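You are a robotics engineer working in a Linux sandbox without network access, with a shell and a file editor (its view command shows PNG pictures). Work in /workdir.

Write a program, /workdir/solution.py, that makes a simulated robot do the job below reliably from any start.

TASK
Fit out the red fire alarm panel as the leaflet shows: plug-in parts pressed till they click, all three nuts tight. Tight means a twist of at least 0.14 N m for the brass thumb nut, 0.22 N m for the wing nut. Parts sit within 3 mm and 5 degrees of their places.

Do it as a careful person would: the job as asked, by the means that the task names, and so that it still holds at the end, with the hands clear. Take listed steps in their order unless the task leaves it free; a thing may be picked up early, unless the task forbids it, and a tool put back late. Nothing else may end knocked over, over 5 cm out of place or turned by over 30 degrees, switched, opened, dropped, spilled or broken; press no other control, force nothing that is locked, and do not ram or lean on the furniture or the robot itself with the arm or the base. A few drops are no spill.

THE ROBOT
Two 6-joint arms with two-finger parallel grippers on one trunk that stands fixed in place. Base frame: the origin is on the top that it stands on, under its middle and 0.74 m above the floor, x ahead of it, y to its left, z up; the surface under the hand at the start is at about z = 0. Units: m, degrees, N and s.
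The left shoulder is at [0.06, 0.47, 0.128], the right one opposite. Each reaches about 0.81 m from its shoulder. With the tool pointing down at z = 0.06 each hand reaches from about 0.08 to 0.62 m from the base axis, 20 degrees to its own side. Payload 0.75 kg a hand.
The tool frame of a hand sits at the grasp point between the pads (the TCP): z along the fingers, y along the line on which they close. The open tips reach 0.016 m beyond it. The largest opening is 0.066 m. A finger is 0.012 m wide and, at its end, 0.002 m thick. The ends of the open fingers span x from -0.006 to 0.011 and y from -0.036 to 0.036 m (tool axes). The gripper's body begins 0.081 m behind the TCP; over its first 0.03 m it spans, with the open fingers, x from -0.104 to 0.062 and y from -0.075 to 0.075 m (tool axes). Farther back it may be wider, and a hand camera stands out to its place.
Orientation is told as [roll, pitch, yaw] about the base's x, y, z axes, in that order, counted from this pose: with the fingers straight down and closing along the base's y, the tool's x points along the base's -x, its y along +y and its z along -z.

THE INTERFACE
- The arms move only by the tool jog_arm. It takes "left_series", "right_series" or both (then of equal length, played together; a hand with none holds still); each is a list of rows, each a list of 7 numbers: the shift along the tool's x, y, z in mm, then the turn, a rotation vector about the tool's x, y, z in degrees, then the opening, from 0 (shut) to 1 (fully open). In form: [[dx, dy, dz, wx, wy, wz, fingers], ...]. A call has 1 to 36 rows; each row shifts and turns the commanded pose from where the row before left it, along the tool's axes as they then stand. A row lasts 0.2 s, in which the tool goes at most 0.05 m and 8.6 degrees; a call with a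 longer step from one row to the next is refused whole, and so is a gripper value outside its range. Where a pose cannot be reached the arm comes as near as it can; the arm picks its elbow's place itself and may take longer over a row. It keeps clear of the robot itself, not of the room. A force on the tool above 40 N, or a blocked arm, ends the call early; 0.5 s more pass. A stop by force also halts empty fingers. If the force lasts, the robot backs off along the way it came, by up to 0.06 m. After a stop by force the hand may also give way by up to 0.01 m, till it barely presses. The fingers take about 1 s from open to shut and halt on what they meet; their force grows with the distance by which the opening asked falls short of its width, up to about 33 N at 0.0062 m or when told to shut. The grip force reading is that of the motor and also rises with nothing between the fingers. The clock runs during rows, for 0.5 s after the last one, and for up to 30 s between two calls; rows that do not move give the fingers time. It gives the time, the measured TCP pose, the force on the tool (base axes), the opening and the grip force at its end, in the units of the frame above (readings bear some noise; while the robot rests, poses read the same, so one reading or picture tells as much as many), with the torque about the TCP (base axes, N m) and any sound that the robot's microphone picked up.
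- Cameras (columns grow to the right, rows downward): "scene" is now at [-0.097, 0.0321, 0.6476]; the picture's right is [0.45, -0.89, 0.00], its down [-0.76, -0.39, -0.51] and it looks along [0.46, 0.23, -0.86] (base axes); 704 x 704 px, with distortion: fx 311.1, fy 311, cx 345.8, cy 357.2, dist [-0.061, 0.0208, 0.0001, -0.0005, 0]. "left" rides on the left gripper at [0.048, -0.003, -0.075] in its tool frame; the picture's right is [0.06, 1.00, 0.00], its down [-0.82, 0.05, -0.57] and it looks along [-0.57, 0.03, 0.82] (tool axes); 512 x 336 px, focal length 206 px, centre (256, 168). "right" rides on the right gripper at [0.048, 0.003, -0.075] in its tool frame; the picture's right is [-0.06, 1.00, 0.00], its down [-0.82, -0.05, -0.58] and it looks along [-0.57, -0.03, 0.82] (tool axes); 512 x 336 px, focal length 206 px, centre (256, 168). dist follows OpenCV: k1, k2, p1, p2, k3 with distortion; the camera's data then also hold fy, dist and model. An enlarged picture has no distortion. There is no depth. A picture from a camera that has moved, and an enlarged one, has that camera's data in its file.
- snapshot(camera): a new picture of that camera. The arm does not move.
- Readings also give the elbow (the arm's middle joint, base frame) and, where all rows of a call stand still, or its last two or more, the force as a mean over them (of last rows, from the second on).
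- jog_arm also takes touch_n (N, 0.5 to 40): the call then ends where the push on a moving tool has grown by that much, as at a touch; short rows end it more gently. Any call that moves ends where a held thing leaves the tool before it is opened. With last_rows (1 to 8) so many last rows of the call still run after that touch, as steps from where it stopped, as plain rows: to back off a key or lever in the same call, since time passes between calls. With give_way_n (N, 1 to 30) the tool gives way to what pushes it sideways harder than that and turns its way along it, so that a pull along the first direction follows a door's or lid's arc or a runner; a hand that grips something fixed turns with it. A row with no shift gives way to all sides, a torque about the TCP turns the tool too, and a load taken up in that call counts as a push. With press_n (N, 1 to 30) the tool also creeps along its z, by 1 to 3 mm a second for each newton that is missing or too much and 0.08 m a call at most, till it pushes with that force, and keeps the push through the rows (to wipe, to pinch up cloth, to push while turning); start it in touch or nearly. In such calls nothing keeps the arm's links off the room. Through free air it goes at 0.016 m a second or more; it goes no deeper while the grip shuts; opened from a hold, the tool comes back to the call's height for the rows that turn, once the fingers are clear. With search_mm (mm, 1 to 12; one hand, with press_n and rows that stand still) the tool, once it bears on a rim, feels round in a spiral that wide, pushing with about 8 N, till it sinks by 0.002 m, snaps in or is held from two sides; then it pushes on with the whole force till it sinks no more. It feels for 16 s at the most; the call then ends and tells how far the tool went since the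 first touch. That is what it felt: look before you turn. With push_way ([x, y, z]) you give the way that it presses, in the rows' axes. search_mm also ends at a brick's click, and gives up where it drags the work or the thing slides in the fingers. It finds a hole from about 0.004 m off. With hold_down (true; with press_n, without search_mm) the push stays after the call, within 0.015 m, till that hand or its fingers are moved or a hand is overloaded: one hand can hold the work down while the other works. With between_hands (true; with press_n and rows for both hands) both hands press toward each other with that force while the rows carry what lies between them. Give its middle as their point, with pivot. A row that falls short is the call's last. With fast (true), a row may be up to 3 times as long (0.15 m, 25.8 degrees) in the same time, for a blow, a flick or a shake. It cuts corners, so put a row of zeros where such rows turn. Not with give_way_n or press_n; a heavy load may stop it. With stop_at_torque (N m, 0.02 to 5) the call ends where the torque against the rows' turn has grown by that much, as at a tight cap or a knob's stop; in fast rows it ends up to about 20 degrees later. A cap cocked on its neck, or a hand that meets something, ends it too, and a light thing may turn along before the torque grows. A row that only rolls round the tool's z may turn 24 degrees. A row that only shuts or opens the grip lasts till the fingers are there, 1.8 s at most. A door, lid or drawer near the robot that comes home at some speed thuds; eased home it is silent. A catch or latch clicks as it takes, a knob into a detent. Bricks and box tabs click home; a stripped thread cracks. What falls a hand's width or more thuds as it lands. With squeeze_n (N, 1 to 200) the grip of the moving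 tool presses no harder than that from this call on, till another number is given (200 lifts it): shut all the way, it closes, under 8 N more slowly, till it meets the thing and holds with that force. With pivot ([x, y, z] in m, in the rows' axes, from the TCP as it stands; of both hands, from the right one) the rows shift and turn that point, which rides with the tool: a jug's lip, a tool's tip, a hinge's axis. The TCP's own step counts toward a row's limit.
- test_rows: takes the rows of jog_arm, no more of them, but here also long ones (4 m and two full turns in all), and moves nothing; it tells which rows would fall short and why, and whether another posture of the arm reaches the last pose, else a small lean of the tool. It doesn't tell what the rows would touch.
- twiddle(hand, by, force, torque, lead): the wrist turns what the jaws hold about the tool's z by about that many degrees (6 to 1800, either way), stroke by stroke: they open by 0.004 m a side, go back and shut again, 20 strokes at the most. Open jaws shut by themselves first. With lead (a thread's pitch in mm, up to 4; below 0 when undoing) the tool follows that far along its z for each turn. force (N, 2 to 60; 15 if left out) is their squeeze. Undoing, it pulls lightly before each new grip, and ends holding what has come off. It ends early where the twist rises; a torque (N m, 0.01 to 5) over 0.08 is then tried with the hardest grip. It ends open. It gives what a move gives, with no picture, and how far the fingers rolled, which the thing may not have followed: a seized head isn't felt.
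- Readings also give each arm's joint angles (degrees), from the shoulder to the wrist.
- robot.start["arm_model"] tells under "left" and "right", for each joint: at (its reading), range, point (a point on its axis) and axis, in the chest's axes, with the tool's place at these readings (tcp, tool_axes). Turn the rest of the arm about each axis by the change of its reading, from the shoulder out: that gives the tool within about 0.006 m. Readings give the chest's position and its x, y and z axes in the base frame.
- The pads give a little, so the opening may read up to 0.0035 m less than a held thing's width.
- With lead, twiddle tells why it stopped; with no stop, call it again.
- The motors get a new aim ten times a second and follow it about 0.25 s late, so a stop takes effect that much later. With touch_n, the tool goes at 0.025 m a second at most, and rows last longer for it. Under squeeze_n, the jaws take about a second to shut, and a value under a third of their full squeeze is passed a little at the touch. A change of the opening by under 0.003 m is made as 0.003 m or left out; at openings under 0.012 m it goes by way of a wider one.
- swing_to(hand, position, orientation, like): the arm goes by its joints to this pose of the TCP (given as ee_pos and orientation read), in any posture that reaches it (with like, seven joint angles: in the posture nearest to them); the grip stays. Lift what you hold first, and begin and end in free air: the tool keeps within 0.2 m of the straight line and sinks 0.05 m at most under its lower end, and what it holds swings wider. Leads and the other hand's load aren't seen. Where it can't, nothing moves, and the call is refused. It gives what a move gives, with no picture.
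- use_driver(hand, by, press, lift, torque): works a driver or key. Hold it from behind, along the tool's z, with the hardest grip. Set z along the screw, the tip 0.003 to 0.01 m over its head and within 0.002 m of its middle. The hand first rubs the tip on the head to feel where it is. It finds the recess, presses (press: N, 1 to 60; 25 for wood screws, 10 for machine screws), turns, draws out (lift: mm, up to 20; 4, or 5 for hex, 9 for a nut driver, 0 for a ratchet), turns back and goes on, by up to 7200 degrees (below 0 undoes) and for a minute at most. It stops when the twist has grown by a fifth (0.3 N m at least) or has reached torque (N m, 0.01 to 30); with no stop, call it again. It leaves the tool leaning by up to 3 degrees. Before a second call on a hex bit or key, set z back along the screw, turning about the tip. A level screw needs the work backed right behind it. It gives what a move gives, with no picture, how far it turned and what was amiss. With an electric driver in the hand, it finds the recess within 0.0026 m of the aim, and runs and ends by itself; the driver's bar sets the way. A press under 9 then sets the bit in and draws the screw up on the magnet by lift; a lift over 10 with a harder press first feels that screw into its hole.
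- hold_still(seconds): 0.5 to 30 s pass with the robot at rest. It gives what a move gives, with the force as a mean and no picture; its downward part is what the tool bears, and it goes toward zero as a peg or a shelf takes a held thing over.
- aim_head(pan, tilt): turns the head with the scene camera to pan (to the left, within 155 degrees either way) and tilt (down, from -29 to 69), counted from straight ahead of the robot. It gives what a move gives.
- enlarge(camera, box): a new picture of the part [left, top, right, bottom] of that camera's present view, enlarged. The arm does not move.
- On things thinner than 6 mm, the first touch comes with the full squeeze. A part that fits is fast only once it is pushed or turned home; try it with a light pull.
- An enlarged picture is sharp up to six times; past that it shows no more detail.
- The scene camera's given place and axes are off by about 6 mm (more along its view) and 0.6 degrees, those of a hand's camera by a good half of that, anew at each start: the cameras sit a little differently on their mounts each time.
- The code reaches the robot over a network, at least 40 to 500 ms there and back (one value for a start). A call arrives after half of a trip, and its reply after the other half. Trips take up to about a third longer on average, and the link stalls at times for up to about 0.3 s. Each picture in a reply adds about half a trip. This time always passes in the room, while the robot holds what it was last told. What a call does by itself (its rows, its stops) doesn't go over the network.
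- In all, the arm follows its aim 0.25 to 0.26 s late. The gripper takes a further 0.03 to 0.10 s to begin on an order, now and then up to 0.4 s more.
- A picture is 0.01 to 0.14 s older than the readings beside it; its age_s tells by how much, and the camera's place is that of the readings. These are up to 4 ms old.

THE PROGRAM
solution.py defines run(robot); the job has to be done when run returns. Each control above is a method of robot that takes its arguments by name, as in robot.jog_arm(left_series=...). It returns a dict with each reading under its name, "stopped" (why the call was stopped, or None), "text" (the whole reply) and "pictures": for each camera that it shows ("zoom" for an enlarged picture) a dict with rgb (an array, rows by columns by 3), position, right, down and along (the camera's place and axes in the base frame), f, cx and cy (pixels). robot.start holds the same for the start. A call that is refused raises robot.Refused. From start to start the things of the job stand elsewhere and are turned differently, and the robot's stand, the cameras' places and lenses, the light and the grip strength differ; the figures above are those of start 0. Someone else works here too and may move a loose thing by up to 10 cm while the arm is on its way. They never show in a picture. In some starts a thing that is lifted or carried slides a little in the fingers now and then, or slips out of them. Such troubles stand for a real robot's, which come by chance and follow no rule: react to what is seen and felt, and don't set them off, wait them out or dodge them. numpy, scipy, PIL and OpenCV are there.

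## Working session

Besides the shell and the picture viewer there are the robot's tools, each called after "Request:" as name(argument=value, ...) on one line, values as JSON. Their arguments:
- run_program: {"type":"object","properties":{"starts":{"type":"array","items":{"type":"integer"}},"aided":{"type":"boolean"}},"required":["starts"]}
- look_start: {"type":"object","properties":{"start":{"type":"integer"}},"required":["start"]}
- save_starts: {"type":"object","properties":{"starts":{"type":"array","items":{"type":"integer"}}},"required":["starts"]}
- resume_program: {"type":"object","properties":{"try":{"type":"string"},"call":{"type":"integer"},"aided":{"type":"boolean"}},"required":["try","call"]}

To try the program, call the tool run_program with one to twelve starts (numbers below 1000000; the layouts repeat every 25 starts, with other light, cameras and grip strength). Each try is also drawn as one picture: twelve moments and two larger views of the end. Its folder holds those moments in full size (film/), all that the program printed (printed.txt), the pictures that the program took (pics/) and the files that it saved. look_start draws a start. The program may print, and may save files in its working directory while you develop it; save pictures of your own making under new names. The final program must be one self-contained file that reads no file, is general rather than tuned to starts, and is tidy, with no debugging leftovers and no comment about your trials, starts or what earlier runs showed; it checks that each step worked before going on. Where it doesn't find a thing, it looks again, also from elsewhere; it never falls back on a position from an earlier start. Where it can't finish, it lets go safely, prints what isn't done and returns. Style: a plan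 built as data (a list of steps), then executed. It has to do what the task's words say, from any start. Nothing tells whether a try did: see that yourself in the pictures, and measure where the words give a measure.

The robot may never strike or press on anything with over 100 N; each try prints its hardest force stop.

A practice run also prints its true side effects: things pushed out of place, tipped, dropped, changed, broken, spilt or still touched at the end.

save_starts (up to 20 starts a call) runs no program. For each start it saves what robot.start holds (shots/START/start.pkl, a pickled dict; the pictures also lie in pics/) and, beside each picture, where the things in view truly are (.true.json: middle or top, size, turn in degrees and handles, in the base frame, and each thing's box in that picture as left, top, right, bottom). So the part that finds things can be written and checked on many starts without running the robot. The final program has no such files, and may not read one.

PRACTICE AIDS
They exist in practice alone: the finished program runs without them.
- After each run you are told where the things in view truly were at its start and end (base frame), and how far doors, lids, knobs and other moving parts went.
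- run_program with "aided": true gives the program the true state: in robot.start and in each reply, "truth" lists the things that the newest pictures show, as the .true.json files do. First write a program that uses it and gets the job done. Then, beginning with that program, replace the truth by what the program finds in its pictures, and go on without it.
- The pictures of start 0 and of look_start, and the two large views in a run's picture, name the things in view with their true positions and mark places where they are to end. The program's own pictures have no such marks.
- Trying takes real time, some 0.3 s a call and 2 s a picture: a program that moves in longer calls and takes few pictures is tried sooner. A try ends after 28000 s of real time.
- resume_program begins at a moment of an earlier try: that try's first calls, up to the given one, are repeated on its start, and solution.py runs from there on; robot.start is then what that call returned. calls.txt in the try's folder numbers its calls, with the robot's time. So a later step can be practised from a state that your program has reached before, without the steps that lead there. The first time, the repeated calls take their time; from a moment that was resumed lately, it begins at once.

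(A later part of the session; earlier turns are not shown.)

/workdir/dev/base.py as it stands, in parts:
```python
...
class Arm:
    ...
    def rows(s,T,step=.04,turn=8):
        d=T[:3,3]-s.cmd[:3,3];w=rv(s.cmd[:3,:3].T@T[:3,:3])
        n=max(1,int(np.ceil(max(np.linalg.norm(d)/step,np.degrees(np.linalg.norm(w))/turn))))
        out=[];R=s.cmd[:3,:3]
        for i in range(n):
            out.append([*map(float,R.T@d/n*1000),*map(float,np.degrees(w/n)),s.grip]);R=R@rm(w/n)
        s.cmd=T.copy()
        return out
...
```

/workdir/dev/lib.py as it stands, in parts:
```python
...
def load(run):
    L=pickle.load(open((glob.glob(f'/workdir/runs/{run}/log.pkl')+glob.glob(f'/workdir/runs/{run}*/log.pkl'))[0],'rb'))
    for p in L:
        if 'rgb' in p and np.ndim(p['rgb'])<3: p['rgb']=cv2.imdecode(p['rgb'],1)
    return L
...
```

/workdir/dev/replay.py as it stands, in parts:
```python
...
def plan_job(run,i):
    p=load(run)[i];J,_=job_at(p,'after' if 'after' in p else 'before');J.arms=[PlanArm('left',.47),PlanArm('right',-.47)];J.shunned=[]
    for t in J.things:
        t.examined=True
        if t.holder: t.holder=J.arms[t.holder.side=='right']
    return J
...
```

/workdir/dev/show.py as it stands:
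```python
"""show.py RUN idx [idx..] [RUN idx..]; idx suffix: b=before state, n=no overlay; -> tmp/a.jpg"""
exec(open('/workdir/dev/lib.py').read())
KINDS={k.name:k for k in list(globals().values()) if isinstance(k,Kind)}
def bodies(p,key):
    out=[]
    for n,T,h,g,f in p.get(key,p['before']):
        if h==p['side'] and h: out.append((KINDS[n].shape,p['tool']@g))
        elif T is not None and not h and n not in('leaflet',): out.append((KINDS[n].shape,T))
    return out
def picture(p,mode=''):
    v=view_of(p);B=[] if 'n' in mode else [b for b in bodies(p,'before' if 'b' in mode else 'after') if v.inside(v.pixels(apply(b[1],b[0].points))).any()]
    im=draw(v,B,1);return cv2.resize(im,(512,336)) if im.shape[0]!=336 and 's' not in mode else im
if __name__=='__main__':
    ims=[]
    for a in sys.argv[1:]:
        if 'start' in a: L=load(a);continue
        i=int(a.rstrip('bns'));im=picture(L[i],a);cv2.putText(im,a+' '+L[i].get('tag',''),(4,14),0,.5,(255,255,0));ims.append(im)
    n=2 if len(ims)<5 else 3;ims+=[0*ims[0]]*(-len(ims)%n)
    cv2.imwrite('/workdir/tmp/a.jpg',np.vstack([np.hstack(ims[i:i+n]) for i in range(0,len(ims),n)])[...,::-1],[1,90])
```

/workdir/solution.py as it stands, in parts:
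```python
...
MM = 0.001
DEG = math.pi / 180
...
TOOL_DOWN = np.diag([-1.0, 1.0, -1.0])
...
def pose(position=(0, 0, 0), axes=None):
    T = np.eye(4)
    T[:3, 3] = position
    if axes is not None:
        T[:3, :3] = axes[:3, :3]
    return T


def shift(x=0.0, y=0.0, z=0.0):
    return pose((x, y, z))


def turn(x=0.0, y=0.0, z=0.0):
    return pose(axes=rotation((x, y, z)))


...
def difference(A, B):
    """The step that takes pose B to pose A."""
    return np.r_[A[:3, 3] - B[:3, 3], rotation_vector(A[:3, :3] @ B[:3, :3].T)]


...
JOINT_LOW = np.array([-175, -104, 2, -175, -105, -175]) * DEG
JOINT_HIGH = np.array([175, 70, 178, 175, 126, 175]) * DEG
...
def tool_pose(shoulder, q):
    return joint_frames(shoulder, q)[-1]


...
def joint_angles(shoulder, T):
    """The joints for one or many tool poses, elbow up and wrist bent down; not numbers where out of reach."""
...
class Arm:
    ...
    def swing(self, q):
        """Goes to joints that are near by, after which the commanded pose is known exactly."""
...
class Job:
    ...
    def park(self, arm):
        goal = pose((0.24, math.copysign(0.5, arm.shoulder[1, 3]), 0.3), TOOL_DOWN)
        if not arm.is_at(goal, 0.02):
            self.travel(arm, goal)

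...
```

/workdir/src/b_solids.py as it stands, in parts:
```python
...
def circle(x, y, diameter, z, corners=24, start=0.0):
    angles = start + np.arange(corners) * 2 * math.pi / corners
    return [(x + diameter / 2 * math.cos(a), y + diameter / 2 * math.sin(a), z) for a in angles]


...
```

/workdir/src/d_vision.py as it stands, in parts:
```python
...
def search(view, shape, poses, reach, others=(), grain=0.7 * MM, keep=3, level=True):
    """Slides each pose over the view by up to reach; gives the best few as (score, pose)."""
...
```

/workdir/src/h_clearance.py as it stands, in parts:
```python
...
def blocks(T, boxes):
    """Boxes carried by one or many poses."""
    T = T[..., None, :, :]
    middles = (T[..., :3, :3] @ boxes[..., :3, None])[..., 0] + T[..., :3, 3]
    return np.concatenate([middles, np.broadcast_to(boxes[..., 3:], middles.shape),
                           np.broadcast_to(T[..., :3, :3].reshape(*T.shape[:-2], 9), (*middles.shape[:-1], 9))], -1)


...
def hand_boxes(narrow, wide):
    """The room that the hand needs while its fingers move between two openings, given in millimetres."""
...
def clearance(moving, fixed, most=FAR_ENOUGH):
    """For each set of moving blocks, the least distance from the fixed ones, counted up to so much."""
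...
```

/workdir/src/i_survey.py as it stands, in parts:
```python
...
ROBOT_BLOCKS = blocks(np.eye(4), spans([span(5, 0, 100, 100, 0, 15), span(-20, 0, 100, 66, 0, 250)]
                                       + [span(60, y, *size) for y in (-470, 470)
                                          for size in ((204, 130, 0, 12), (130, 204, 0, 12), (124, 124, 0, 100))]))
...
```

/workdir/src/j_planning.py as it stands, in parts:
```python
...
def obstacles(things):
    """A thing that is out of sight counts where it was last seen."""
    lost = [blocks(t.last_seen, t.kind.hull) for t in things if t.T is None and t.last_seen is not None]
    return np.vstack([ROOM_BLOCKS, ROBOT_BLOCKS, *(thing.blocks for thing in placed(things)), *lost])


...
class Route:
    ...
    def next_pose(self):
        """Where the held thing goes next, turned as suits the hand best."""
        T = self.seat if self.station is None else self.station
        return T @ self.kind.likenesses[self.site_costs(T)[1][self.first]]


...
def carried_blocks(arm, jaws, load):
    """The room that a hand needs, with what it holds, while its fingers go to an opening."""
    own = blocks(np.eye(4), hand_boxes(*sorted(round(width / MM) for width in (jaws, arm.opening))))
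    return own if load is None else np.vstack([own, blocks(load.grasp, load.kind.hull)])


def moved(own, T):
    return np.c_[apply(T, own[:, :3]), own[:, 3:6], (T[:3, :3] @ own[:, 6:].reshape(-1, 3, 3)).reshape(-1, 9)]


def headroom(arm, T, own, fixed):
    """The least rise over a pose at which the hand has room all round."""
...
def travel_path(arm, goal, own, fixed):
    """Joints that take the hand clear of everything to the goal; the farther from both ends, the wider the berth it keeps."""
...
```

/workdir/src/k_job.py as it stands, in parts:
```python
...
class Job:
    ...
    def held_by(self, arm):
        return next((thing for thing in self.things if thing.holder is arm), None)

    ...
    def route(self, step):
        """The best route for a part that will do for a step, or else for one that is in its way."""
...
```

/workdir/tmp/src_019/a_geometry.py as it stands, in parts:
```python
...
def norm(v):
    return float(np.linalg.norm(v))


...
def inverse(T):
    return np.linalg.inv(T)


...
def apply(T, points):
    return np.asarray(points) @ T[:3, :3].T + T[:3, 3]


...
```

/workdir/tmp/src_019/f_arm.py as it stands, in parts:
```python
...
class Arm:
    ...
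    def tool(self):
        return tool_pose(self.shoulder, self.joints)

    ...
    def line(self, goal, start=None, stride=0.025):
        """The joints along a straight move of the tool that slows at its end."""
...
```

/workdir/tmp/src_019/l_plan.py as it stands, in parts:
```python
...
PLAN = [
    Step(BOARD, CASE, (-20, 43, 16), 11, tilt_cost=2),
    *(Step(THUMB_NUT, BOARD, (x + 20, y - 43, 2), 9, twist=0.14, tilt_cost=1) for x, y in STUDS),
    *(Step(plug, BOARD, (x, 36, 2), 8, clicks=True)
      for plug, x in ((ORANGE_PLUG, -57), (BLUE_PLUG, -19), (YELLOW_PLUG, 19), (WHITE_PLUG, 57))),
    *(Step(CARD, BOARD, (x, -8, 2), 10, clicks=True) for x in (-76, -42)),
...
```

```bash
cd /workdir && for k in 15 17 22 16; do echo "=== $k"; n=$(grep -n -m1 "stopped: None\|was blocked" runs/021_start$k/trace.txt | cut -d: -f1); sed -n "$((n-9)),$((n+9))p" runs/021_start$k/trace.txt | cut -c1-330; done
```

```text
=== 15
   755s l n=1 d=[-0.4  0.2 -7.4] err=[-0.3  0.4 -0.4  0.1 -0.2 -0.2] F=[-0.6  0.6  4.1]   
   756s l n=1 d=[ 0.4 -0.1 -4.9] err=[ 0.1  0.3 -0.  -0.  -0.2 -0.2] F=[ 0.2 -2.5  4.4]   
   grip 0 -> 23.2 32.9 moved [ 0.5 -0.5 -0.3 -0.2  0.2  0.4] 
   759s l n=5 d=[-0.1  0.4 37.4] err=[-0.1  0.4 -2.6  0.2 -0.  -0.2] F=[ 0.  -2.4 -7.8]   
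  held #103 [0.73] [-0.6  0.  -0.1 -0.  -1.3 -0.1] o=23.2
 route orange plug l station  cost 7.4 w=24 cpu 60
 * set_down
   !! None [('left hand out of reach, approached as far as the arm can', "row 22 (row 22: the arm would meet the robot's body; short by 0.008 m and 1.0 degrees)")] [ 56.8 422.  417.2] [119.3 -38.1 117.   84.6 173.7 -56.1]
   766s l n=41 d=[-65.3 576.7 360.9] err=[ -32.6  208.   366.4 -111.8   24.6    7.8] F=[0.  0.  8.4]   
TROUBLE the left arm was stopped: None #103 [0.73]
 * recover
   grip 0 -> 23.2 33.3 moved [-0.   0.6 -0.4 -0.  -0.   0.2] 
 route orange plug l station  cost 7.4 w=24 cpu 62
 * set_down
   768s swing moved [-0.1  0.1 -1.3] bias was [-0.  -0.   0.2 -0.5 -0.2  0.4] 
   !! None [('left hand out of reach, approached as far as the arm can', "row 2 (row 2: the arm would meet the robot's body; short by 0.013 m and 8.0 degrees)")] [ 47.7 424.7 415.4] [115.5 -37.4 117.1  80.5 172.3 -58. ]
   770s l n=49 d=[-9.1  2.1 -1.4] err=[ -41.8  210.7  364.5 -109.9   28.6    2.5] F=[ 1.3 -2.6  3.2]   
TROUBLE the left arm was stopped: None #103 [0.73]
 * recover
=== 17
 route display r station  cost 12.0 w=48 cpu 227
 * examine
   1680s r n=15 d=[-302.5 -264.5   60.3] err=[ 0.4  1.8  0.8  0.4 -0.1  0.4] F=[-0.2 11.3 -0.6]   
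   1680s swing moved [-0.5 -0.2 -0.1] bias was [0.  0.2 0.1 0.1 0.1 0.1] 
  sight #255 [0.88, 0.88, 0.88, 0.86] [ 3.2  2.  -1.1  0.2  0.4 -0.2] at [  66.5 -321.7   11.3] low 0.2
 route display r station  cost 12.0 w=48 cpu 228
 * pick
   !! None [('right hand out of reach, approached as far as the arm can', "row 8 (row 8: the arm would meet the robot's body; short by 0.007 m and 7.0 degrees)")] [  38.8 -311.    81.6] [122.3  -7.3 138.  -20.1  83.5 -20.1]
   1684s r n=11 d=[-16.8 -26.3 -62.4] err=[  2.9   8.1  20.8   4.7   5.6 -23. ] F=[0.1 1.9 5.3]   
TROUBLE the right arm was stopped: None #255 [0.88, 0.88, 0.88, 0.86]
 * recover
   1685s swing moved [-0.1 -0.1 -0.1] bias was [0. 0. 0. 0. 0. 0.] 
   1686s r n=1 d=[-0.1 -0.1 -0.1] err=[-0.1 -0.1 -0.1 -0.   0.  -0. ] F=[-2.2  2.9 -0.4]   
   1688s r n=5 d=[-0.6  0.1 30.1] err=[-0.6  0.1  0.1 -0.   0.2  0.1] F=[ 0.8 -0.7 -9.8]   
 route display r station  cost 12.0 w=48 cpu 230
 * pick
   !! None [('right hand out of reach, approached as far as the arm can', "row 3 (row 3: the arm would meet the robot's body; short by 0.009 m and 5.0 degrees)")] [  35.5 -313.8   81.2] [129.3  -7.  139.9 -24.1  83.8 -24.2]
   1690s r n=5 d=[ -2.6  -2.8 -30.4] err=[ -0.5   5.2  20.4   2.    2.5 -10.3] F=[-1.3  1.3  6.2]   
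TROUBLE the right arm was stopped: None #255 [0.88, 0.88, 0.88, 0.86]
=== 22
   932s r n=1 d=[-0.2  0.  -7. ] err=[-0.5 -0.1 -0.   0.3  0.2  0.1] F=[-1.6  2.6  6. ]   
   933s r n=1 d=[ 0.3 -0.  -3.3] err=[-0.2 -0.2  0.2 -0.   0.1  0.2] F=[-0.5 -1.2  4.5]   
   grip 0 -> 19.9 28.0 moved [ 0.6  1.3  0.   0.4 -0.1 -0. ] 
   936s r n=5 d=[-0.1 -0.9 39.8] err=[-0.1 -0.9 -0.2  0.  -0.  -0.1] F=[ 0.  -0.6 -9.9]   
  held #132 [0.62] [-0.2 -0.   0.7  0.3 -0.4 -0.2] o=19.9
 route white plug r station  cost 11.2 w=21 cpu 95
 * set_down
   !! None [('right hand out of reach, approached as far as the arm can', "row 25 (row 25: the arm can't take that pose from this posture; short by 0.038 m and 4.0 degrees)")] [ 196.9 -377.8  788.9] [ 86.3 -36.4  63.2 -76.   42.5  80.2]
   946s r n=78 d=[  22.3 -234.4  722.2] err=[  76.9 -534.7  737.9  108.9    1.8  -51.3] F=[-0.8  1.8 -7.9]   
TROUBLE the right arm was stopped: None #132 [0.62]
 * recover
   grip 0 -> 19.9 27.7 moved [-0.9 -1.6  1.7  0.4 -0.4 -0.1] 
 route white plug r station  cost 11.2 w=21 cpu 99
 * set_down
   951s swing moved [-0.  -0.3 -0.3] bias was [ 0.  -0.   0.1 -0.2 -0.  -0. ] 
   958s r n=28 d=[ -77.4  534.2 -739.6] err=[-1.5 -2.   0.  -0.3  0.1  0.1] F=[0.1 2.4 3.5]   
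   958s swing moved [0.9 0.  0.5] bias was [-0.1  0.2 -0.3 -0.  -0.1 -0. ] 
  held #133 [0.65] [ 0.1  0.   0.2 -0.1 -0.  -0.1] o=19.9
   960s r n=3 d=[  0.    2.2 -23.1] err=[-0.5  0.2 -0.8 -0.3 -0.1  0.1] F=[ 0.2 -1.5  4.7]   
=== 16
   1538s swing moved [-1.5  0.9  0. ] bias was [ 0.3  0.1  0.   0.  -0.1  0.3] 
 route relay l seat  cost 9.2 w=20 cpu 171
 * examine
   1544s l n=6 d=[  96.4 -113.6  -60.8] err=[-0.9  2.2  1.4  0.2  0.   0. ] F=[1.5 0.7 4.6]   
   1544s swing moved [ 0.8 -1.4 -0.4] bias was [-0.2  0.1  0.1 -0.2 -0.2 -0.2] 
  sight #244 [0.09, 0.09, 0.1, 0.38, 0.41, 0.15, 0.18, 0.16, 0.12, 0.29, 0.3, 0.24, 0.39, 0.34, 0.33, 0.24] [-19.2   9.1   3.2  93.1 -19.2 124.9] at [161.  506.6  12.4] low -0.1
   marks None [  0.   0. -10. -10.] FLIP
 route relay l station  cost 17.9 w=20 cpu 174
 * pick
   !! stopped in row 4 (left hand): the arm was blocked (arm near the robot's body); the commanded pose is now the measured one [('left hand out of reach, approached as far as the arm can', "row 4 (row 4: the arm would meet the robot's body; short by 0.016 m and 6.0 degrees)")] [199.8 510.2  95.8] [ 12.7  -7.8 133.3   2.9  90.2 
   1549s l n=5 d=[-14.8  -4.3 -33.5] err=[ 24.3   3.3  30.8   1.8 -12.9   8.1] F=[ -1.1  -0.5 -10.8]  stopped in row 4 (left hand): the arm was blocked (arm near the robot's body); the commanded pose is now the measured one 
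TROUBLE the left arm was stopped: stopped in row 4 (left hand): the arm was blocked (arm near the robot's body); the commanded pose is now the measured one #244 [0.39, 0.34, 0.33, 0.24]
 * recover
   1550s swing moved [0.2 0.1 0.4] bias was [0. 0. 0. 0. 0. 0.] 
   1551s l n=1 d=[0.4 0.1 0.4] err=[ 0.4  0.1  0.4  0.  -0.1  0.1] F=[-3.5 -1.5 -0.6]   
   1553s l n=5 d=[ 0.7 -0.  29.3] err=[ 0.7 -0.  -0.7  0.  -0.2 -0.1] F=[-0.5  1.6 -9. ]   
 route relay l station  cost 17.9 w=20 cpu 177
 * pick
   !! None [('left hand out of reach, approached as far as the arm can', "row 3 (row 3: the arm would meet the robot's body; short by 0.03 m and 7.0 degrees)")] [190.6 507.9  92.2] [ 10.4  -4.3 133.5   4.4  92.6   4.5]
```

```bash
cd /workdir
cat > dev/e15.py <<'E'


import pickle,os,time
def run(robot):
    k=int(os.getcwd().split('start')[-1].split('_')[0]);rng=np.random.default_rng(k)
    J=Job(robot);A=J.arms[k%2];sg=1 if A.side=='right' else -1
    for a in J.arms: J.park(a)
    A.swing(joint_angles(A.shoulder,pose((.36,-sg*.47,.2),TOOL_DOWN)))
    out=[];t0=time.time()
    while len(out)<700 and time.time()-t0<420:
        waist=sg*rng.uniform(-60,140)*DEG;z=rng.uniform(.01,.13) if rng.random()<.7 else rng.uniform(.13,.35)
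        R=turn(z=(d:=rng.uniform(-180,180))*DEG)@turn(y=rng.uniform(0,55)*DEG)@turn(z=rng.uniform(-180,180)*DEG)@pose(axes=TOOL_DOWN)
        Ts=np.array([shift(*A.shoulder[:2,3])@turn(z=waist)@shift(r,0,z)@R for r in np.arange(.27,.06,-.007)])
        q=joint_angles(A.shoulder,Ts)
        ok=np.logical_and.accumulate(((q>JOINT_LOW+3*DEG)&(q<JOINT_HIGH-3*DEG)).all(1)&(q[:,4]>10*DEG)&(np.abs(q[:,0]-q[0,0])<1.5))
        if ok.sum()<8: continue
        Ts=Ts[ok];q0=joint_angles(A.shoulder,A.aim)
        path=[tool_pose(A.shoulder,q0+(q[0]-q0)*t) for t in (.2,.4,.6,.8)]+list(Ts)
        aim=A.aim;rows=[];o=float(rng.choice([.3,1]))
        for T in path:
            local=difference(T,aim).reshape(2,3)@aim[:3,:3];rows.append([*map(float,local[0]/MM),*map(float,local[1]/DEG),o]);aim=T
        try: r=robot.test_rows(**{A.side+'_series':rows[:36]})
        except robot.Refused as e: r={'text':'REFUSED '+str(e)}
        out.append((A.side,A.shoulder,np.array(path),o,r['text']))
        if len(out)<3: print(r['text'][:500])
    pickle.dump(out,open('self.pkl','wb'));print(len(out),time.time()-t0)
E
cat src/*.py dev/e15.py > solution.py
```

```text
(no output)
```

Request:
run_program(starts=[0,1])

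```text
start 0: the program ran to its end; ended at 308 s after 599 calls; force stops 0; side effects: none; picture: runs/022_start0/film.png
truly, at the start (base frame, m): red panel case middle [0.341, 0.292, 0.042], turned -89.0 degrees; main circuit board middle [0.233, 0.691, 0.028], turned -173.0 degrees; standby battery middle [0.483, 0.623, 0.031], turned -10.0 degrees; standby battery middle [0.517, 0.556, 0.031], turned -175.0 degrees; power supply middle [0.405, 0.517, 0.023], turned 86.0 degrees; yellow battery strap middle [0.492, 0.301, 0.006], turned -94.0 degrees; orange terminal plug middle [0.37, -0.095, 0.013], turned 48.0 degrees; blue terminal plug middle [0.502, 0.175, 0.007], turned 25.0 degrees; yellow terminal plug middle [0.136, 0.18, 0.007], turned -18.0 degrees; white terminal plug middle [0.211, 0.02, 0.013], turned -11.0 degrees; blue zone card middle [0.42, 0.063, 0.026], turned -90.0 degrees; blue zone card middle [0.42, 0.011, 0.026], turned -90.0 degrees; grey relay middle [0.275, 0.037, 0.014], turned 6.0 degrees; grey relay middle [0.419, -0.055, 0.014], turned -125.0 degrees; red fuse carrier middle [0.335, 0.099, 0.009], turned -27.0 degrees; red fuse carrier middle [0.347, -0.166, 0.005], turned -9.0 degrees
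truly, at the end (base frame, m): red panel case middle [0.341, 0.292, 0.042], turned -89.0 degrees; main circuit board middle [0.233, 0.691, 0.028], turned -173.0 degrees; standby battery middle [0.483, 0.623, 0.031], turned -10.0 degrees; standby battery middle [0.517, 0.556, 0.031], turned -175.0 degrees; power supply middle [0.405, 0.517, 0.023], turned 86.0 degrees; yellow battery strap middle [0.492, 0.301, 0.006], turned -94.0 degrees; orange terminal plug middle [0.37, -0.095, 0.013], turned 48.0 degrees; blue terminal plug middle [0.502, 0.175, 0.007], turned 25.0 degrees; yellow terminal plug middle [0.136, 0.18, 0.007], turned -18.0 degrees; white terminal plug middle [0.211, 0.02, 0.013], turned -11.0 degrees; blue zone card middle [0.42, 0.063, 0.026], turned -90.0 degrees; blue zone card middle [0.42, 0.011, 0.026], turned -90.0 degrees; grey relay middle [0.275, 0.037, 0.014], turned 6.0 degrees; grey relay middle [0.419, -0.055, 0.014], turned -125.0 degrees; red fuse carrier middle [0.335, 0.099, 0.009], turned -27.0 degrees; red fuse carrier middle [0.347, -0.166, 0.005], turned -9.0 degrees
every row is in reach
left hand would fall short: row 31, 32, 33, 34, 35 (row 31: the arm would meet the robot's body; short by 0.004 m and 0.0 degrees; no clear posture reaches the last pose from here)
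592 420.6526532173157

start 1: the program ran to its end; ended at 165 s after 707 calls; force stops 0; side effects: none; picture: runs/022_start1/film.png
truly, at the start (base frame, m): red panel case middle [0.35, 0.03, 0.042], turned -90.0 degrees; main circuit board middle [0.175, 0.295, 0.024], turned -7.0 degrees; standby battery middle [0.421, 0.315, 0.031], turned 150.0 degrees; standby battery middle [0.437, 0.43, 0.031], turned 62.0 degrees; power supply middle [0.614, 0.333, 0.023], turned 4.0 degrees; yellow battery strap middle [0.204, -0.071, 0.006], turned -94.0 degrees; orange terminal plug middle [0.488, -0.323, 0.01], turned 1.0 degrees; blue terminal plug middle [0.122, 0.052, 0.007], turned 51.0 degrees; yellow terminal plug middle [0.13, -0.12, 0.007], turned -16.0 degrees; white terminal plug middle [0.465, -0.267, 0.013], turned -43.0 degrees; blue zone card middle [0.42, -0.187, 0.026], turned -90.0 degrees; blue zone card middle [0.42, -0.239, 0.026], turned -90.0 degrees; grey relay middle [0.148, -0.049, 0.008], turned 99.0 degrees; grey relay middle [0.184, -0.395, 0.008], turned -97.0 degrees; red fuse carrier middle [0.532, -0.233, 0.005], turned -18.0 degrees; red fuse carrier middle [0.467, -0.214, 0.011], turned -117.0 degrees
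truly, at the end (base frame, m): red panel case middle [0.35, 0.03, 0.042], turned -90.0 degrees; main circuit board middle [0.175, 0.295, 0.024], turned -7.0 degrees; standby battery middle [0.421, 0.315, 0.031], turned 150.0 degrees; standby battery middle [0.437, 0.43, 0.031], turned 62.0 degrees; power supply middle [0.614, 0.333, 0.023], turned 4.0 degrees; yellow battery strap middle [0.204, -0.071, 0.006], turned -94.0 degrees; orange terminal plug middle [0.488, -0.323, 0.01], turned 1.0 degrees; blue terminal plug middle [0.122, 0.052, 0.007], turned 51.0 degrees; yellow terminal plug middle [0.13, -0.12, 0.007], turned -16.0 degrees; white terminal plug middle [0.465, -0.267, 0.013], turned -43.0 degrees; blue zone card middle [0.42, -0.187, 0.026], turned -90.0 degrees; blue zone card middle [0.42, -0.239, 0.026], turned -90.0 degrees; grey relay middle [0.148, -0.049, 0.008], turned 99.0 degrees; grey relay middle [0.184, -0.395, 0.008], turned -97.0 degrees; red fuse carrier middle [0.532, -0.233, 0.005], turned -18.0 degrees; red fuse carrier middle [0.467, -0.214, 0.011], turned -117.0 degrees
right hand would fall short: row 33, 34, 35 (row 33: the arm would meet the robot's body; short by 0.005 m and 0.0 degrees; no clear posture reaches the last pose from here; it does with the tool turned by [-10.0, 11.0, -1.0] degrees about the base axes)
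right hand would fall short: row 21, 22, 23, 24, 25, 26, 27, 28, 29, 30, 31, 32, 33, 34, 35 (row 21: the arm would meet the robot's body; short by 0.009 m and 0.0 degrees; no clear posture reaches the last pose from here)
700 384.4453499317169
```

```bash
cd /workdir && cat > tmp/t19.py <<'E'
exec(open('/workdir/dev/lib.py').read())
import re
D=[]
for k in (0,1):
    for side,S,path,o,text in pickle.load(open(f'runs/022_start{k}/self.pkl','rb')):
        m=re.search(r"\(row (\d+): ([^;]*); short by ([\d.]+)",text)
        path=path[:36]
        if not m: D.append((side,S,path[4:],o,None,text[:30],0));continue
        D.append((side,S,path[4:],o,int(m[1])-5,m[2],float(m[3])))
import collections
print(collections.Counter((d[5],d[4] is not None and d[4]<=0) for d in D))
pickle.dump(D,open('tmp/self.pkl','wb'))
import matplotlib
E
python3 tmp/t19.py 2>&1 | tail -3
cat > tmp/t20.py <<'E'
exec(open('/workdir/dev/lib.py').read())
D=pickle.load(open('tmp/self.pkl','rb'))
im=np.full((800,1500,3),255,np.uint8)
def pl(k,x,y,c,r=2): cv2.circle(im,(int(k*500+x*1800),int(780-y*2000)),r,c,-1)
for side,S,path,o,n,why,s in D:
    if n is not None and (n<=0 or 'body' not in why): continue
    T=path[-1 if n is None else n];q=joint_angles(S,T);c=(0,160,0) if n is None else (0,0,255) if abs(q[0])<1.2 else (255,0,0)
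    p=T[:3,3]-S[:3,3]*(1,1,0);pl(0,norm(p[:2]),p[2],c)
    pl(1,(q[2]/DEG-100)/300,(q[4]/DEG)/400,c)
    w=apply(T,(0,0,-.1))-S[:3,3]*(1,1,0);pl(2,norm(w[:2]),w[2]-.08,c)
for k in range(3):
    for x in np.arange(0,.28,.05): cv2.line(im,(int(k*500+x*1800),0),(int(k*500+x*1800),800),(200,200,200))
for y in np.arange(0,.4,.05): cv2.line(im,(0,int(780-y*2000)),(1500,int(780-y*2000)),(200,200,200))
cv2.imwrite('tmp/a.jpg',im)
E
python3 tmp/t20.py
```

```text
  File "/workdir/tmp/t19.py", line 13, in <module>
    import matplotlib
ModuleNotFoundError: No module named 'matplotlib'
```

View /workdir/tmp/a.jpg

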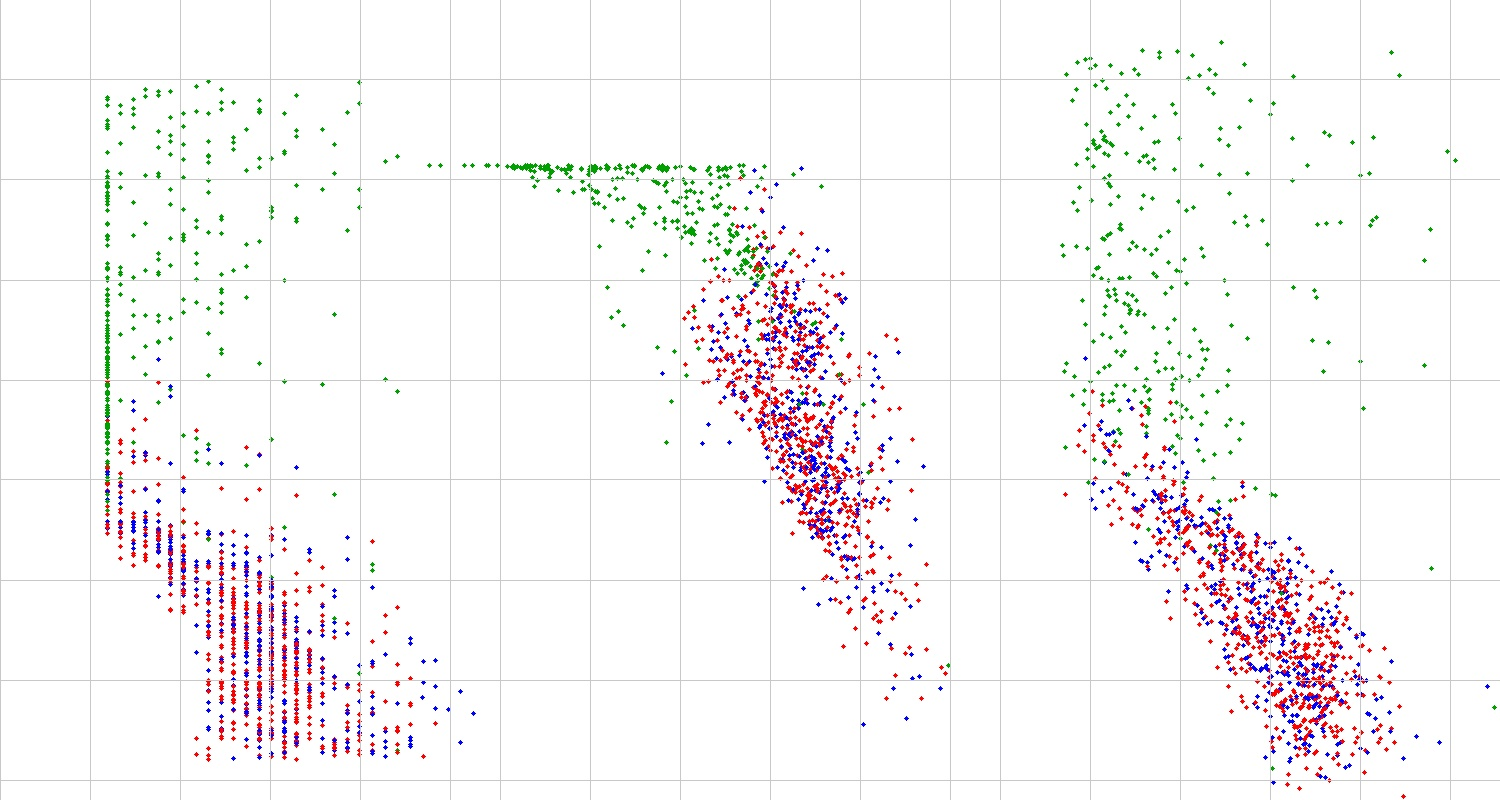

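```bash
cd /workdir && python3 tmp/t19.py 2>&1 | head -1 | cut -c1-600; cat > tmp/t21.py <<'E'
exec(open('/workdir/dev/lib.py').read())
from scipy.optimize import least_squares
D=pickle.load(open('tmp/self.pkl','rb'))
B=[];G=[]
for side,S,path,o,n,why,s in D:
    if n is not None and (n<=0 or 'body' not in why): continue
    base=shift(*S[:2,3])
    if n is None: G.append((inverse(base)@path[-1],joint_angles(S,path[-1]),o));continue
    T=inverse(base)@path[n];T0=inverse(base)@path[n-1];T[:3,3]=(T[:3,3]+T0[:3,3])/2;B.append((T,joint_angles(S,path[n]),o))
Tb=np.array([b[0] for b in B]);qb=np.array([b[1] for b in B]);ob=np.array([b[2] for b in B]);Tg=np.array([b[0] for b in G]);qg=np.array([b[1] for b in G])
def pts(T,P): return (T[:,None,:3,:3]@P[None,:,:,None])[...,0]+T[:,None,:3,3]
def dist(T,p):
    n=(len(p)-3)//4;P=p[3:].reshape(n,4)
    C=np.vstack([P[:,:3],P[:,:3]*(1,-1,1)]);R=np.r_[P[:,3],P[:,3]]
    X=pts(T,C*MM)/MM;r=np.hypot(X[...,0],X[...,1])
    return (np.hypot(np.maximum(r-p[0],0),np.maximum(X[...,2]-p[1],0))-R).min(1)
p=np.r_[30,100,0, 0,30,0,70, 0,60,-90,80, 50,0,-80,80, -100,0,-130,80]*1.
for it in range(2):
    r=least_squares(lambda p:np.r_[dist(Tb,p),np.minimum(dist(Tg,p),0),.02*(p-p0)] if (p0:=p*1.) is not None else 0,p,loss='soft_l1',f_scale=3);p=r.x
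print(p[:3].round(),p[3:].reshape(-1,4).round());d=dist(Tb,p);print(np.percentile(d,[1,5,25,50,75,95,99,100]).round(1),np.percentile(dist(Tg,p),[0,1,5,25]).round(1))
for o in(.3,1): print(o,np.percentile(d[ob==o],[5,50,95]).round(1))
for i in np.argsort(-d)[:12]: print(d[i].round(),(qb[i]/DEG).round(),(Tb[i][:3,3]*1000).round())
E
python3 tmp/t21.py
```

```text
Counter({("the arm would meet the robot's body", False): 979, ('every row is in reach', False): 309, ("the arm would meet the robot's body", True): 4})
[ 24.  41. 501.] [[   2.   37.  -11.  110.]
 [  -4.   33.  -79.  137.]
 [  72.    5.  -83.   86.]
 [-105.   11. -111.  100.]]
[-19.3 -14.9  -5.2  -0.    4.9  17.8  39.1  98.4] [-2.5  0.2 17.8 54.4]
0.3 [-14.9   0.   21.2]
1 [-14.2  -0.1  17.7]
98.0 [ 165.   10.  127.  -34.   81. -107.] [-183.  164.   60.]
59.0 [-156.    8.  134.   19.   67.    8.] [-160. -137.   14.]
58.0 [164.   5. 144. -47.  60.  34.] [-151.  175.   17.]
58.0 [ 37. -38. 140. -19. 120. -63.] [ 55. -31. 199.]
51.0 [-103.  -62.  142.   30.  122.  -20.] [ 91.   0. 210.]
49.0 [124. -51. 145. -32. 116. 150.] [ 80.  58. 197.]
48.0 [-110.  -50.  144.   23.  114.   85.] [ 65. -42. 185.]
47.0 [-36. -73. 150.  35. 109.  67.] [ 60.  95. 175.]
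44.0 [-39. -40. 144.  30. 114.  18.] [ 81.  56. 192.]
42.0 [144. -18. 148. -13.  56.   8.] [-123.  135.   43.]
38.0 [-62. -45. 144.  30. 118. -15.] [ 85.  34. 199.]
38.0 [ 59. -64. 146. -19. 107.  86.] [ 69. -13. 170.]
```

```bash
cd /workdir && cat > tmp/t22.py <<'E'
exec(open('tmp/t21.py').read().split("def dist")[0])
hb=hand_boxes(20,30)
def capsule(X,a,b):
    t=np.clip(((X-a)*(b-a)).sum(-1)/((b-a)**2).sum(-1),0,1)[...,None];return np.linalg.norm(X-a-t*(b-a),axis=-1)
def dist(T,q,p,parts=False):
    R=p[8:].reshape(-1,4);C=np.vstack([R[:,:3],R[:,:3]*(1,-1,1)]);rad=np.r_[R[:,3],R[:,3]]
    X=pts(T,C*MM)/MM
    # base: rounded box fixed
    d1=np.linalg.norm(np.maximum(np.abs(X-(p[3],0,0))-p[:3],0),axis=-1)
    c,s=np.cos(q[:,0]),np.sin(q[:,0]);up=np.c_[c*np.sin(q[:,1]),s*np.sin(q[:,1]),np.cos(q[:,1])];fw=np.c_[c*np.cos(q[:,1]),s*np.cos(q[:,1]),-np.sin(q[:,1])]
    a=np.array([0,0,128.])+p[4]*up+p[7]*fw;b=np.array([0,0,128.])+300*up+p[5]*fw
    d2=capsule(X,a[:,None],b[:,None])+p[6]
    D=np.stack([d1-rad,d2-rad],-1)
    return D.reshape(len(T),-1).argmin(1) if parts else D.min((1,2))
keep=np.abs(qb[:,0])<135*DEG;Tb,qb,ob=Tb[keep],qb[keep],ob[keep]
best=None
for seed in range(6):
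    rng=np.random.default_rng(seed)
    p0=np.r_[60,60,60,0, 0,30,0,0, 0,30,0,70, 0,60,-90,80, 50,0,-80,80, -100,0,-130,80,0,0,-160,80]*1.;p=p0+rng.normal(0,12*(seed>0),len(p0))
    r=least_squares(lambda p:np.r_[dist(Tb,qb,p),np.minimum(dist(Tg,qg,p),0),.02*(p-p0)],p,loss='soft_l1',f_scale=3,max_nfev=60)
    print(round(r.cost))
    if best is None or r.cost<best.cost: best=r
p=best.x
print(p[:8].round(),'\n',p[8:].reshape(-1,4).round());d=dist(Tb,qb,p);print(np.percentile(d,[1,5,25,50,75,95,99,100]).round(1),np.percentile(dist(Tg,qg,p),[0,1,5,25]).round(1))
w=dist(Tb,qb,p,True);print(np.bincount(w//2%5,minlength=5),np.bincount(w%2))
for i in np.argsort(-d)[:8]: print(d[i].round(),(qb[i]/DEG).round(),(Tb[i][:3,3]*1000).round())
g=clearance(blocks(shift(.06,.47)@Tb,hb),ROBOT_BLOCKS,.2)/MM;print('gap',np.percentile(g,[1,5,25,50,75,95,99,100]).round(1))
E
python3 tmp/t22.py
```

```text
9251
9254
9249
9249
9254
9871
[ 32.  28.  43.  -0.  65. -98. -26. -51.] 
 [[   2.   36.   -9.   96.]
 [  -3.   38.  -74.  119.]
 [  67.   -8.  -79.   76.]
 [-100.  -13. -112.   92.]
 [  -1.    2. -154.   79.]]
[-16.9 -12.5  -4.1   0.1   4.   10.3  14.2  20. ] [-8.6 -1.5  3.  23.6]
[622 203  40  49   0] [816  98]
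20.0 [ 27.  -4. 134.   6.  98. -30.] [102.  75. 107.]
18.0 [ 116.   -3.  136.   -3.   88. -119.] [-51. 131.  77.]
18.0 [ 88.   1. 134. -11.  96.   5.] [ 42. 127.  91.]
17.0 [ 86. -27. 145.  14.  88. 135.] [-45. 103. 107.]
16.0 [ -0.   8. 131.   2.  94. -89.] [140.   8.  69.]
16.0 [-29.   7. 132.   2.  95. -41.] [121. -57.  74.]
15.0 [-99. -16. 140.  -2.  97.  81.] [-23. -96. 114.]
15.0 [ 93.  -4. 136.  -7.  89.  -8.] [ 18. 132.  81.]
gap [-9.5 -1.3 10.3 18.2 28.7 42.8 58.8 89.7]
```

```bash
cd /workdir && cat > tmp/t23.py <<'E'
exec(open('tmp/t21.py').read().split("def dist")[0])
def dist(T,p):
    R=p[1:].reshape(-1,4)*1;R[2:,1]=0;C=np.vstack([R[:,:3],R[:2,:3]*(1,-1,1)]);rad=np.r_[R[:,3],R[:2,3]]
    X=pts(T,C*MM)/MM;X[...,2]=np.maximum(X[...,2]-p[0],0)
    return (np.linalg.norm(X,axis=-1)-rad).min(1)
keep=(np.abs(qb[:,0])<135*DEG)&(Tb[:,2,3]<.15)&(qb[:,2]<148*DEG);Tb,qb,ob=Tb[keep],qb[keep],ob[keep]
p0=np.r_[45, 0,36,-9,130, 0,38,-74,150, 67,0,-80,110, -100,0,-112,125]*1.
r=least_squares(lambda p:np.r_[dist(Tb,p),np.minimum(dist(Tg,p),0),.02*(p-p0)],p0,loss='soft_l1',f_scale=3);p=r.x
print(p[:1].round(),'\n',p[1:].reshape(-1,4).round());d=dist(Tb,p);print(len(d),np.percentile(d,[1,5,25,50,75,95,99,100]).round(1))
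for i in np.argsort(-d)[:8]: print(d[i].round(),(qb[i]/DEG).round(),(Tb[i][:3,3]*1000).round())
E
python3 tmp/t23.py; cat tmp/t13.py | head -40
```

```text
[21.] 
 [[   3.   33.  -12.  141.]
 [  -8.   32.  -40.  150.]
 [  67.    0.  -80.  110.]
 [-108.   -0. -103.  139.]]
305 [-22.2 -15.4  -5.5   0.    5.3  14.1  17.3  22. ]
22.0 [ 27.  -4. 134.   6.  98. -30.] [102.  75. 107.]
19.0 [ 33. -50. 148. -19.  99.  85.] [ 79. -29. 146.]
18.0 [-40.  -5. 135.  -5. 104. -82.] [ 68. -80. 122.]
17.0 [130.  -9. 137. -17.  93.  16.] [-34. 136. 106.]
17.0 [-52. -12. 138.  -5.  90.  11.] [  65. -109.   98.]
16.0 [  40.   -9.  138.   -2.   85. -139.] [112.  85.  78.]
16.0 [  33.    3.  132.    9.   92. -132.] [102. 107.  79.]
15.0 [-52. -17. 140.   3.  77. -63.] [ 103. -115.   82.]
exec(open('/workdir/dev/replay.py').read())
L=load('019_start7');p=L[248]
J=plan_job('019_start7',248)
A=J.arms[0];A.joints=joint_angles(A.shoulder,p['tool']);A.tool=p['tool'];A.opening=p['opening'];A.jaws=0
A.sweep=lambda b,a:[]
t=J.held_by(A);t.width=24
print(A.joints/DEG,t.grasp)
r=J.route(PLAN[13]);print(r.cost,r.station)
goal=shift(z=.03)@r.next_pose()@inverse(t.grasp)
print(goal,joint_angles(A.shoulder,goal)/DEG)
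fixed=obstacles(J.things);own=carried_blocks(A,A.opening,t)
print(headroom(A,A.tool,own,fixed),headroom(A,goal,own,fixed))
q=joint_angles(A.shoulder,goal)
try: print(len(travel_path(A,q,own,fixed)))
except Trouble as e: print(e)
for a in np.linspace(0,1,11):
    qq=A.joints+a*(q-A.joints);T=tool_pose(A.shoulder,qq);c=moved(own,T)
    g=[clearance(c[None],fixed[i:i+1])[0] for i in range(len(fixed))];print(a,T[:3,3],min(g),np.argmin(g),fixed[np.argmin(g)][:6])
```

```bash
cd /workdir && cat > tmp/t24.py <<'E'
exec(open('/workdir/dev/replay.py').read())
run,i,st=sys.argv[1],int(sys.argv[2]),int(sys.argv[3])
L=load(run);p=L[i]
J=plan_job(run,i)
A=J.arms[p['side']=='right'];A.joints=joint_angles(A.shoulder,p['tool']);A.tool=p['tool'];A.opening=p['opening'];A.jaws=0
A.sweep=lambda b,a:[]
t=J.held_by(A);t.width=round(A.opening*1000)+1
print(A.joints/DEG,A.tool[:3,3])
r=J.route(PLAN[st]);print(r.cost,r.station)
goal=shift(z=.03)@r.next_pose()@inverse(t.grasp)
print(goal[:3,3],joint_angles(A.shoulder,goal)/DEG)
fixed=obstacles(J.things);own=carried_blocks(A,A.opening,t)
print(headroom(A,A.tool,own,fixed),headroom(A,goal,own,fixed))
q=joint_angles(A.shoulder,goal)
try: print(np.array(travel_path(A,q,own,fixed))/DEG)
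except Trouble as e: print(e)
for a in np.linspace(0,1,11):
    qq=A.joints+a*(q-A.joints);T=tool_pose(A.shoulder,qq);c=moved(own,T)
    g=[clearance(c[None],fixed[i:i+1],.03)[0] for i in range(len(fixed))];print(round(a,1),T[:3,3],round(min(g),3),np.argmin(g),fixed[np.argmin(g)][:6])
E
python3 tmp/t24.py 021_start15 103 3; python3 tmp/t24.py 021_start22 132 6
```

```text
[-77.637  38.036  77.763 -44.776  31.308  63.164] [ 0.122 -0.155  0.056]
7.330034293743449 [[-0.5   -0.866  0.     0.1  ]
 [ 0.866 -0.5    0.     0.22 ]
 [ 0.     0.     1.     0.004]
 [ 0.     0.     0.     1.   ]]
[0.089 0.214 0.051] [-106.162   14.295  121.392   30.208   82.347   29.3  ]
0.0 0.0
[[ -62.457   -2.607  112.359   -4.143   41.162  149.359]
 [-106.162   14.295  121.392   30.208   82.347   29.3  ]]
0.0 [ 0.122 -0.155  0.056] 0.022 16 [0.186 0.029 0.016 0.15  0.002 0.015]
0.1 [ 0.086 -0.121  0.039] -0.007 2 [-0.03  0.    0.38  0.07  0.05  0.32]
0.2 [ 0.058 -0.082  0.023] -0.045 2 [-0.03  0.    0.38  0.07  0.05  0.32]
0.3 [ 0.039 -0.039  0.01 ] -0.067 2 [-0.03  0.    0.38  0.07  0.05  0.32]
0.4 [0.028 0.006 0.002] -0.065 2 [-0.03  0.    0.38  0.07  0.05  0.32]
0.5 [ 0.025  0.05  -0.003] -0.089 2 [-0.03  0.    0.38  0.07  0.05  0.32]
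0.6 [ 0.029  0.092 -0.002] -0.086 2 [-0.03  0.    0.38  0.07  0.05  0.32]
0.7 [0.04  0.13  0.004] -0.056 2 [-0.03  0.    0.38  0.07  0.05  0.32]
0.8 [0.054 0.164 0.015] -0.03 2 [-0.03  0.    0.38  0.07  0.05  0.32]
0.9 [0.071 0.192 0.031] -0.007 2 [-0.03  0.    0.38  0.07  0.05  0.32]
1.0 [0.089 0.214 0.051] 0.017 2 [-0.03  0.    0.38  0.07  0.05  0.32]
[ 87.489   5.353 121.954 -36.748  56.974 109.794] [ 0.175 -0.143  0.067]
11.381326772216962 [[-0.009  0.    -1.     0.13 ]
 [-1.    -0.     0.009  0.16 ]
 [-0.     1.     0.     0.007]
 [ 0.     0.     0.     1.   ]]
[0.12  0.157 0.051] [83.521 41.83  65.056  4.612 43.722 -8.269]
0.0 0.0
[[ 60.464 -66.403  52.343 -56.814  83.259 -78.379]
 [ 83.521  41.83   65.056   4.612  43.722  -8.269]]
0.0 [ 0.175 -0.143  0.067] 0.03 0 [ 0.25  0.   -0.05  0.75  1.5   0.05]
0.1 [ 0.167 -0.112  0.063] 0.023 2 [-0.03  0.    0.38  0.07  0.05  0.32]
0.2 [ 0.16  -0.081  0.06 ] 0.004 2 [-0.03  0.    0.38  0.07  0.05  0.32]
0.3 [ 0.153 -0.049  0.057] -0.011 2 [-0.03  0.    0.38  0.07  0.05  0.32]
0.4 [ 0.147 -0.018  0.055] -0.022 2 [-0.03  0.    0.38  0.07  0.05  0.32]
0.5 [0.141 0.013 0.053] -0.021 2 [-0.03  0.    0.38  0.07  0.05  0.32]
0.6 [0.135 0.044 0.051] -0.015 2 [-0.03  0.    0.38  0.07  0.05  0.32]
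0.7 [0.13  0.074 0.05 ] -0.013 2 [-0.03  0.    0.38  0.07  0.05  0.32]
0.8 [0.126 0.103 0.05 ] -0.004 2 [-0.03  0.    0.38  0.07  0.05  0.32]
0.9 [0.123 0.13  0.05 ] 0.007 2 [-0.03  0.    0.38  0.07  0.05  0.32]
1.0 [0.12  0.157 0.051] 0.016 2 [-0.03  0.    0.38  0.07  0.05  0.32]
```

```bash
cd /workdir && cat dev/ed.py dev/t_survey.py; sed -n 1,40p dev/lib.py; python3 dev/show.py 021_start12 0n 1n 2n 3n 4n 5n
```

```text
def sub(f,a,b):
    f='/workdir/'+(f if '/' in f else __import__('glob').glob('src/'+f+'_*.py',root_dir='/workdir')[0]);s=open(f).read();assert s.count(a)==1,(f,a,s.count(a));open(f,'w').write(s.replace(a,b))
def between(f,a,b,new):
    """replaces from a up to (not including) b"""
    f='/workdir/'+(f if '/' in f else __import__('glob').glob('src/'+f+'_*.py',root_dir='/workdir')[0]);s=open(f).read();assert s.count(a)==1,(f,a,s.count(a));i=s.index(a);j=s.index(b,i+1) if b else len(s);open(f,'w').write(s[:i]+new+s[j:])
exec(open('/workdir/dev/models2.py').read())
extra=pickle.load(open('/workdir/dev/extra.pkl','rb'))
ORDER=[(CASE,1),(NEIGHBOUR,1),(LEAFLET,1),(BOARD,1),(MAT,1),(REST,1),(STRAP,1),(BATTERY,2),(SUPPLY,1),(DISPLAY,1),(BLUE_PLUG,1),(CARD,2),(ORANGE_PLUG,1),(YELLOW_PLUG,1),(FUSE,2),(THUMB_NUT,2),(WHITE_PLUG,1),(BUZZER,1),(RELAY,2),(WING_NUT,1)]
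NAME={'case':'red panel case','circuit board':'main circuit board','battery':'standby battery','strap':'yellow battery strap','card':'blue zone card','relay':'grey relay','fuse':'red fuse carrier','neighbour':'used'}
def overlay(V,things,S):
    im=gam(ortho(V,.01,.0015,(-.02,.7135),(-.64,.8585)))[:489,:999].copy()
    m=S.covered(placed(things))[::-1,::-1].astype('u1');im[m!=cv2.erode(m,np.ones((3,3)))]=(255,0,255)
    for t in placed(things):
        c=(np.array(S.CELLS)-1-(t.middle[:2]-S.CORNER)/S.CELL).astype(int);cv2.putText(im,t.kind.name[:5],(int(c[1])+6,int(c[0])+14),0,.4,(255,255,0))
    return im
out={}
_loc,_find=Survey.locate,Survey.find
def loc(S,*a): f=_loc(S,*a);S.log.append(f.score);return f
def fnd(S,*a): S.log=[];return _find(S,*a)
Survey.locate,Survey.find=loc,fnd
ims=[]
for k in map(int,sys.argv[1:]):
    V,truth,case=survey_views(k);V=[v for v in V if v.tag=='tile'];things=[Thing(kd) for kd,n in ORDER for _ in range(n)]
    t0=time.time();S=Survey(V,things);s=f'{k} ';logs={}
    for lenient in(0,1):
      for kd,n in ORDER:
        t=time.time();m=[th for th in things if th.kind is kd and th.T is None]
        for th in m: S.find(th,S.GOOD if lenient or kd in(CASE,NEIGHBOUR,LEAFLET,BOARD,MAT,REST) else S.SURE,lenient);logs[kd]=logs.get(kd,'')+' '.join(f'{x*100:.0f}' for x in S.log)+(f' {time.time()-t:.0f}s' if time.time()-t>2 else '')+';'
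    for kd,n in ORDER:
        nm=NAME.get(kd.name,kd.name.replace(' plug',' terminal plug'))
        ref=[np.array(x['centre']) for x in truth if x['name']==nm] or extra[k].get(nm,[]);tol=.006 if any(x['name']==nm for x in truth) else .022
        err=[min([norm((th.middle-r)[:2]) for r in ref] or [0]) if th.T is not None else 9 for th in things if th.kind is kd]
        if max(err)>tol or kd is CARD: s+=f'| {kd.name}{"!!"+str(np.round(np.array(err)*1000).astype(int).tolist()) if max(err)>tol else ""} {logs[kd]} '
    print(s,f'total {time.time()-t0:.1f}');out[k]=[(th.kind.name,th.T) for th in things]
    pickle.dump(out[k],open(f'/workdir/tmp/found{k}.pkl','wb'));cv2.imwrite(f'/workdir/tmp/map{k}.jpg',overlay(V,things,S)[...,::-1])
import sys,glob,pickle,time,os
os.environ.setdefault('OMP_NUM_THREADS','1')
for _f in sorted(glob.glob(os.environ.get('SRC','/workdir/src')+'/*.py')): exec(compile(open(_f).read(),_f,'exec'))
sys.path.insert(0,'/workdir/dev')
from mont import mont
np.set_printoptions(precision=3,suppress=True,linewidth=200)
def load(run):
    L=pickle.load(open((glob.glob(f'/workdir/runs/{run}/log.pkl')+glob.glob(f'/workdir/runs/{run}*/log.pkl'))[0],'rb'))
    for p in L:
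        if 'rgb' in p and np.ndim(p['rgb'])<3: p['rgb']=cv2.imdecode(p['rgb'],1)
    return L
def draw(view,bodies,s=1,g=.7,crop=None):
    im=(255*(view.rgb/255.)**g).astype('u1');im=cv2.resize(im,None,fx=s,fy=s,interpolation=cv2.INTER_CUBIC);allp=[]
    for i,(shape,T) in enumerate(bodies):
        o=Outline(view,shape,T,[b for j,b in enumerate(bodies) if j!=i],most=3000)
        if not len(o.points): continue
        o.measure(3);a=o.agreement(np.zeros(len(o.points)));allp.append(o.pixels)
        for p,k in zip((o.pixels+.5)*s-.5,a): cv2.circle(im,(int(round(p[0]*16)),int(round(p[1]*16))),12,(0,255,0) if k>.35 else (255,0,255),-1,cv2.LINE_AA,4)
    if crop and allp:
        c=(allp[0].min(0)+allp[0].max(0))/2*s;im=cv2.getRectSubPix(im,(crop,crop) if np.isscalar(crop) else crop,(float(round(c[0]))+.5,float(round(c[1]))+.5))
    return im
def bundle(build,params,groups,free=None,spreads=(3,2,1.5,1,1,.8),spacing=2.,hold=2.,stiff=None):
    """groups: list of [views,T]; refines params (mm) and each T."""
    free=list(free or params);p0=dict(params)
    for spread in spreads:
        cache={}
        def get(key):
            if key not in cache:
                bd=(lambda p:build(p,key)) if key is not None else build
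                shape=Shape(bd(params),spacing);D=[]
                for k in free:
                    for e in (1e-4,-1e-4):
                        s2=Shape(bd({**params,k:params[k]+e}),spacing)
                        if len(s2.points)==len(shape.points): D.append((s2.points-shape.points)/e);break
                    else: D.append(0*shape.points)
                cache[key]=shape,np.stack(D,-1)
            return cache[key]
        data=[]
        for g in groups:
            d=[]
```

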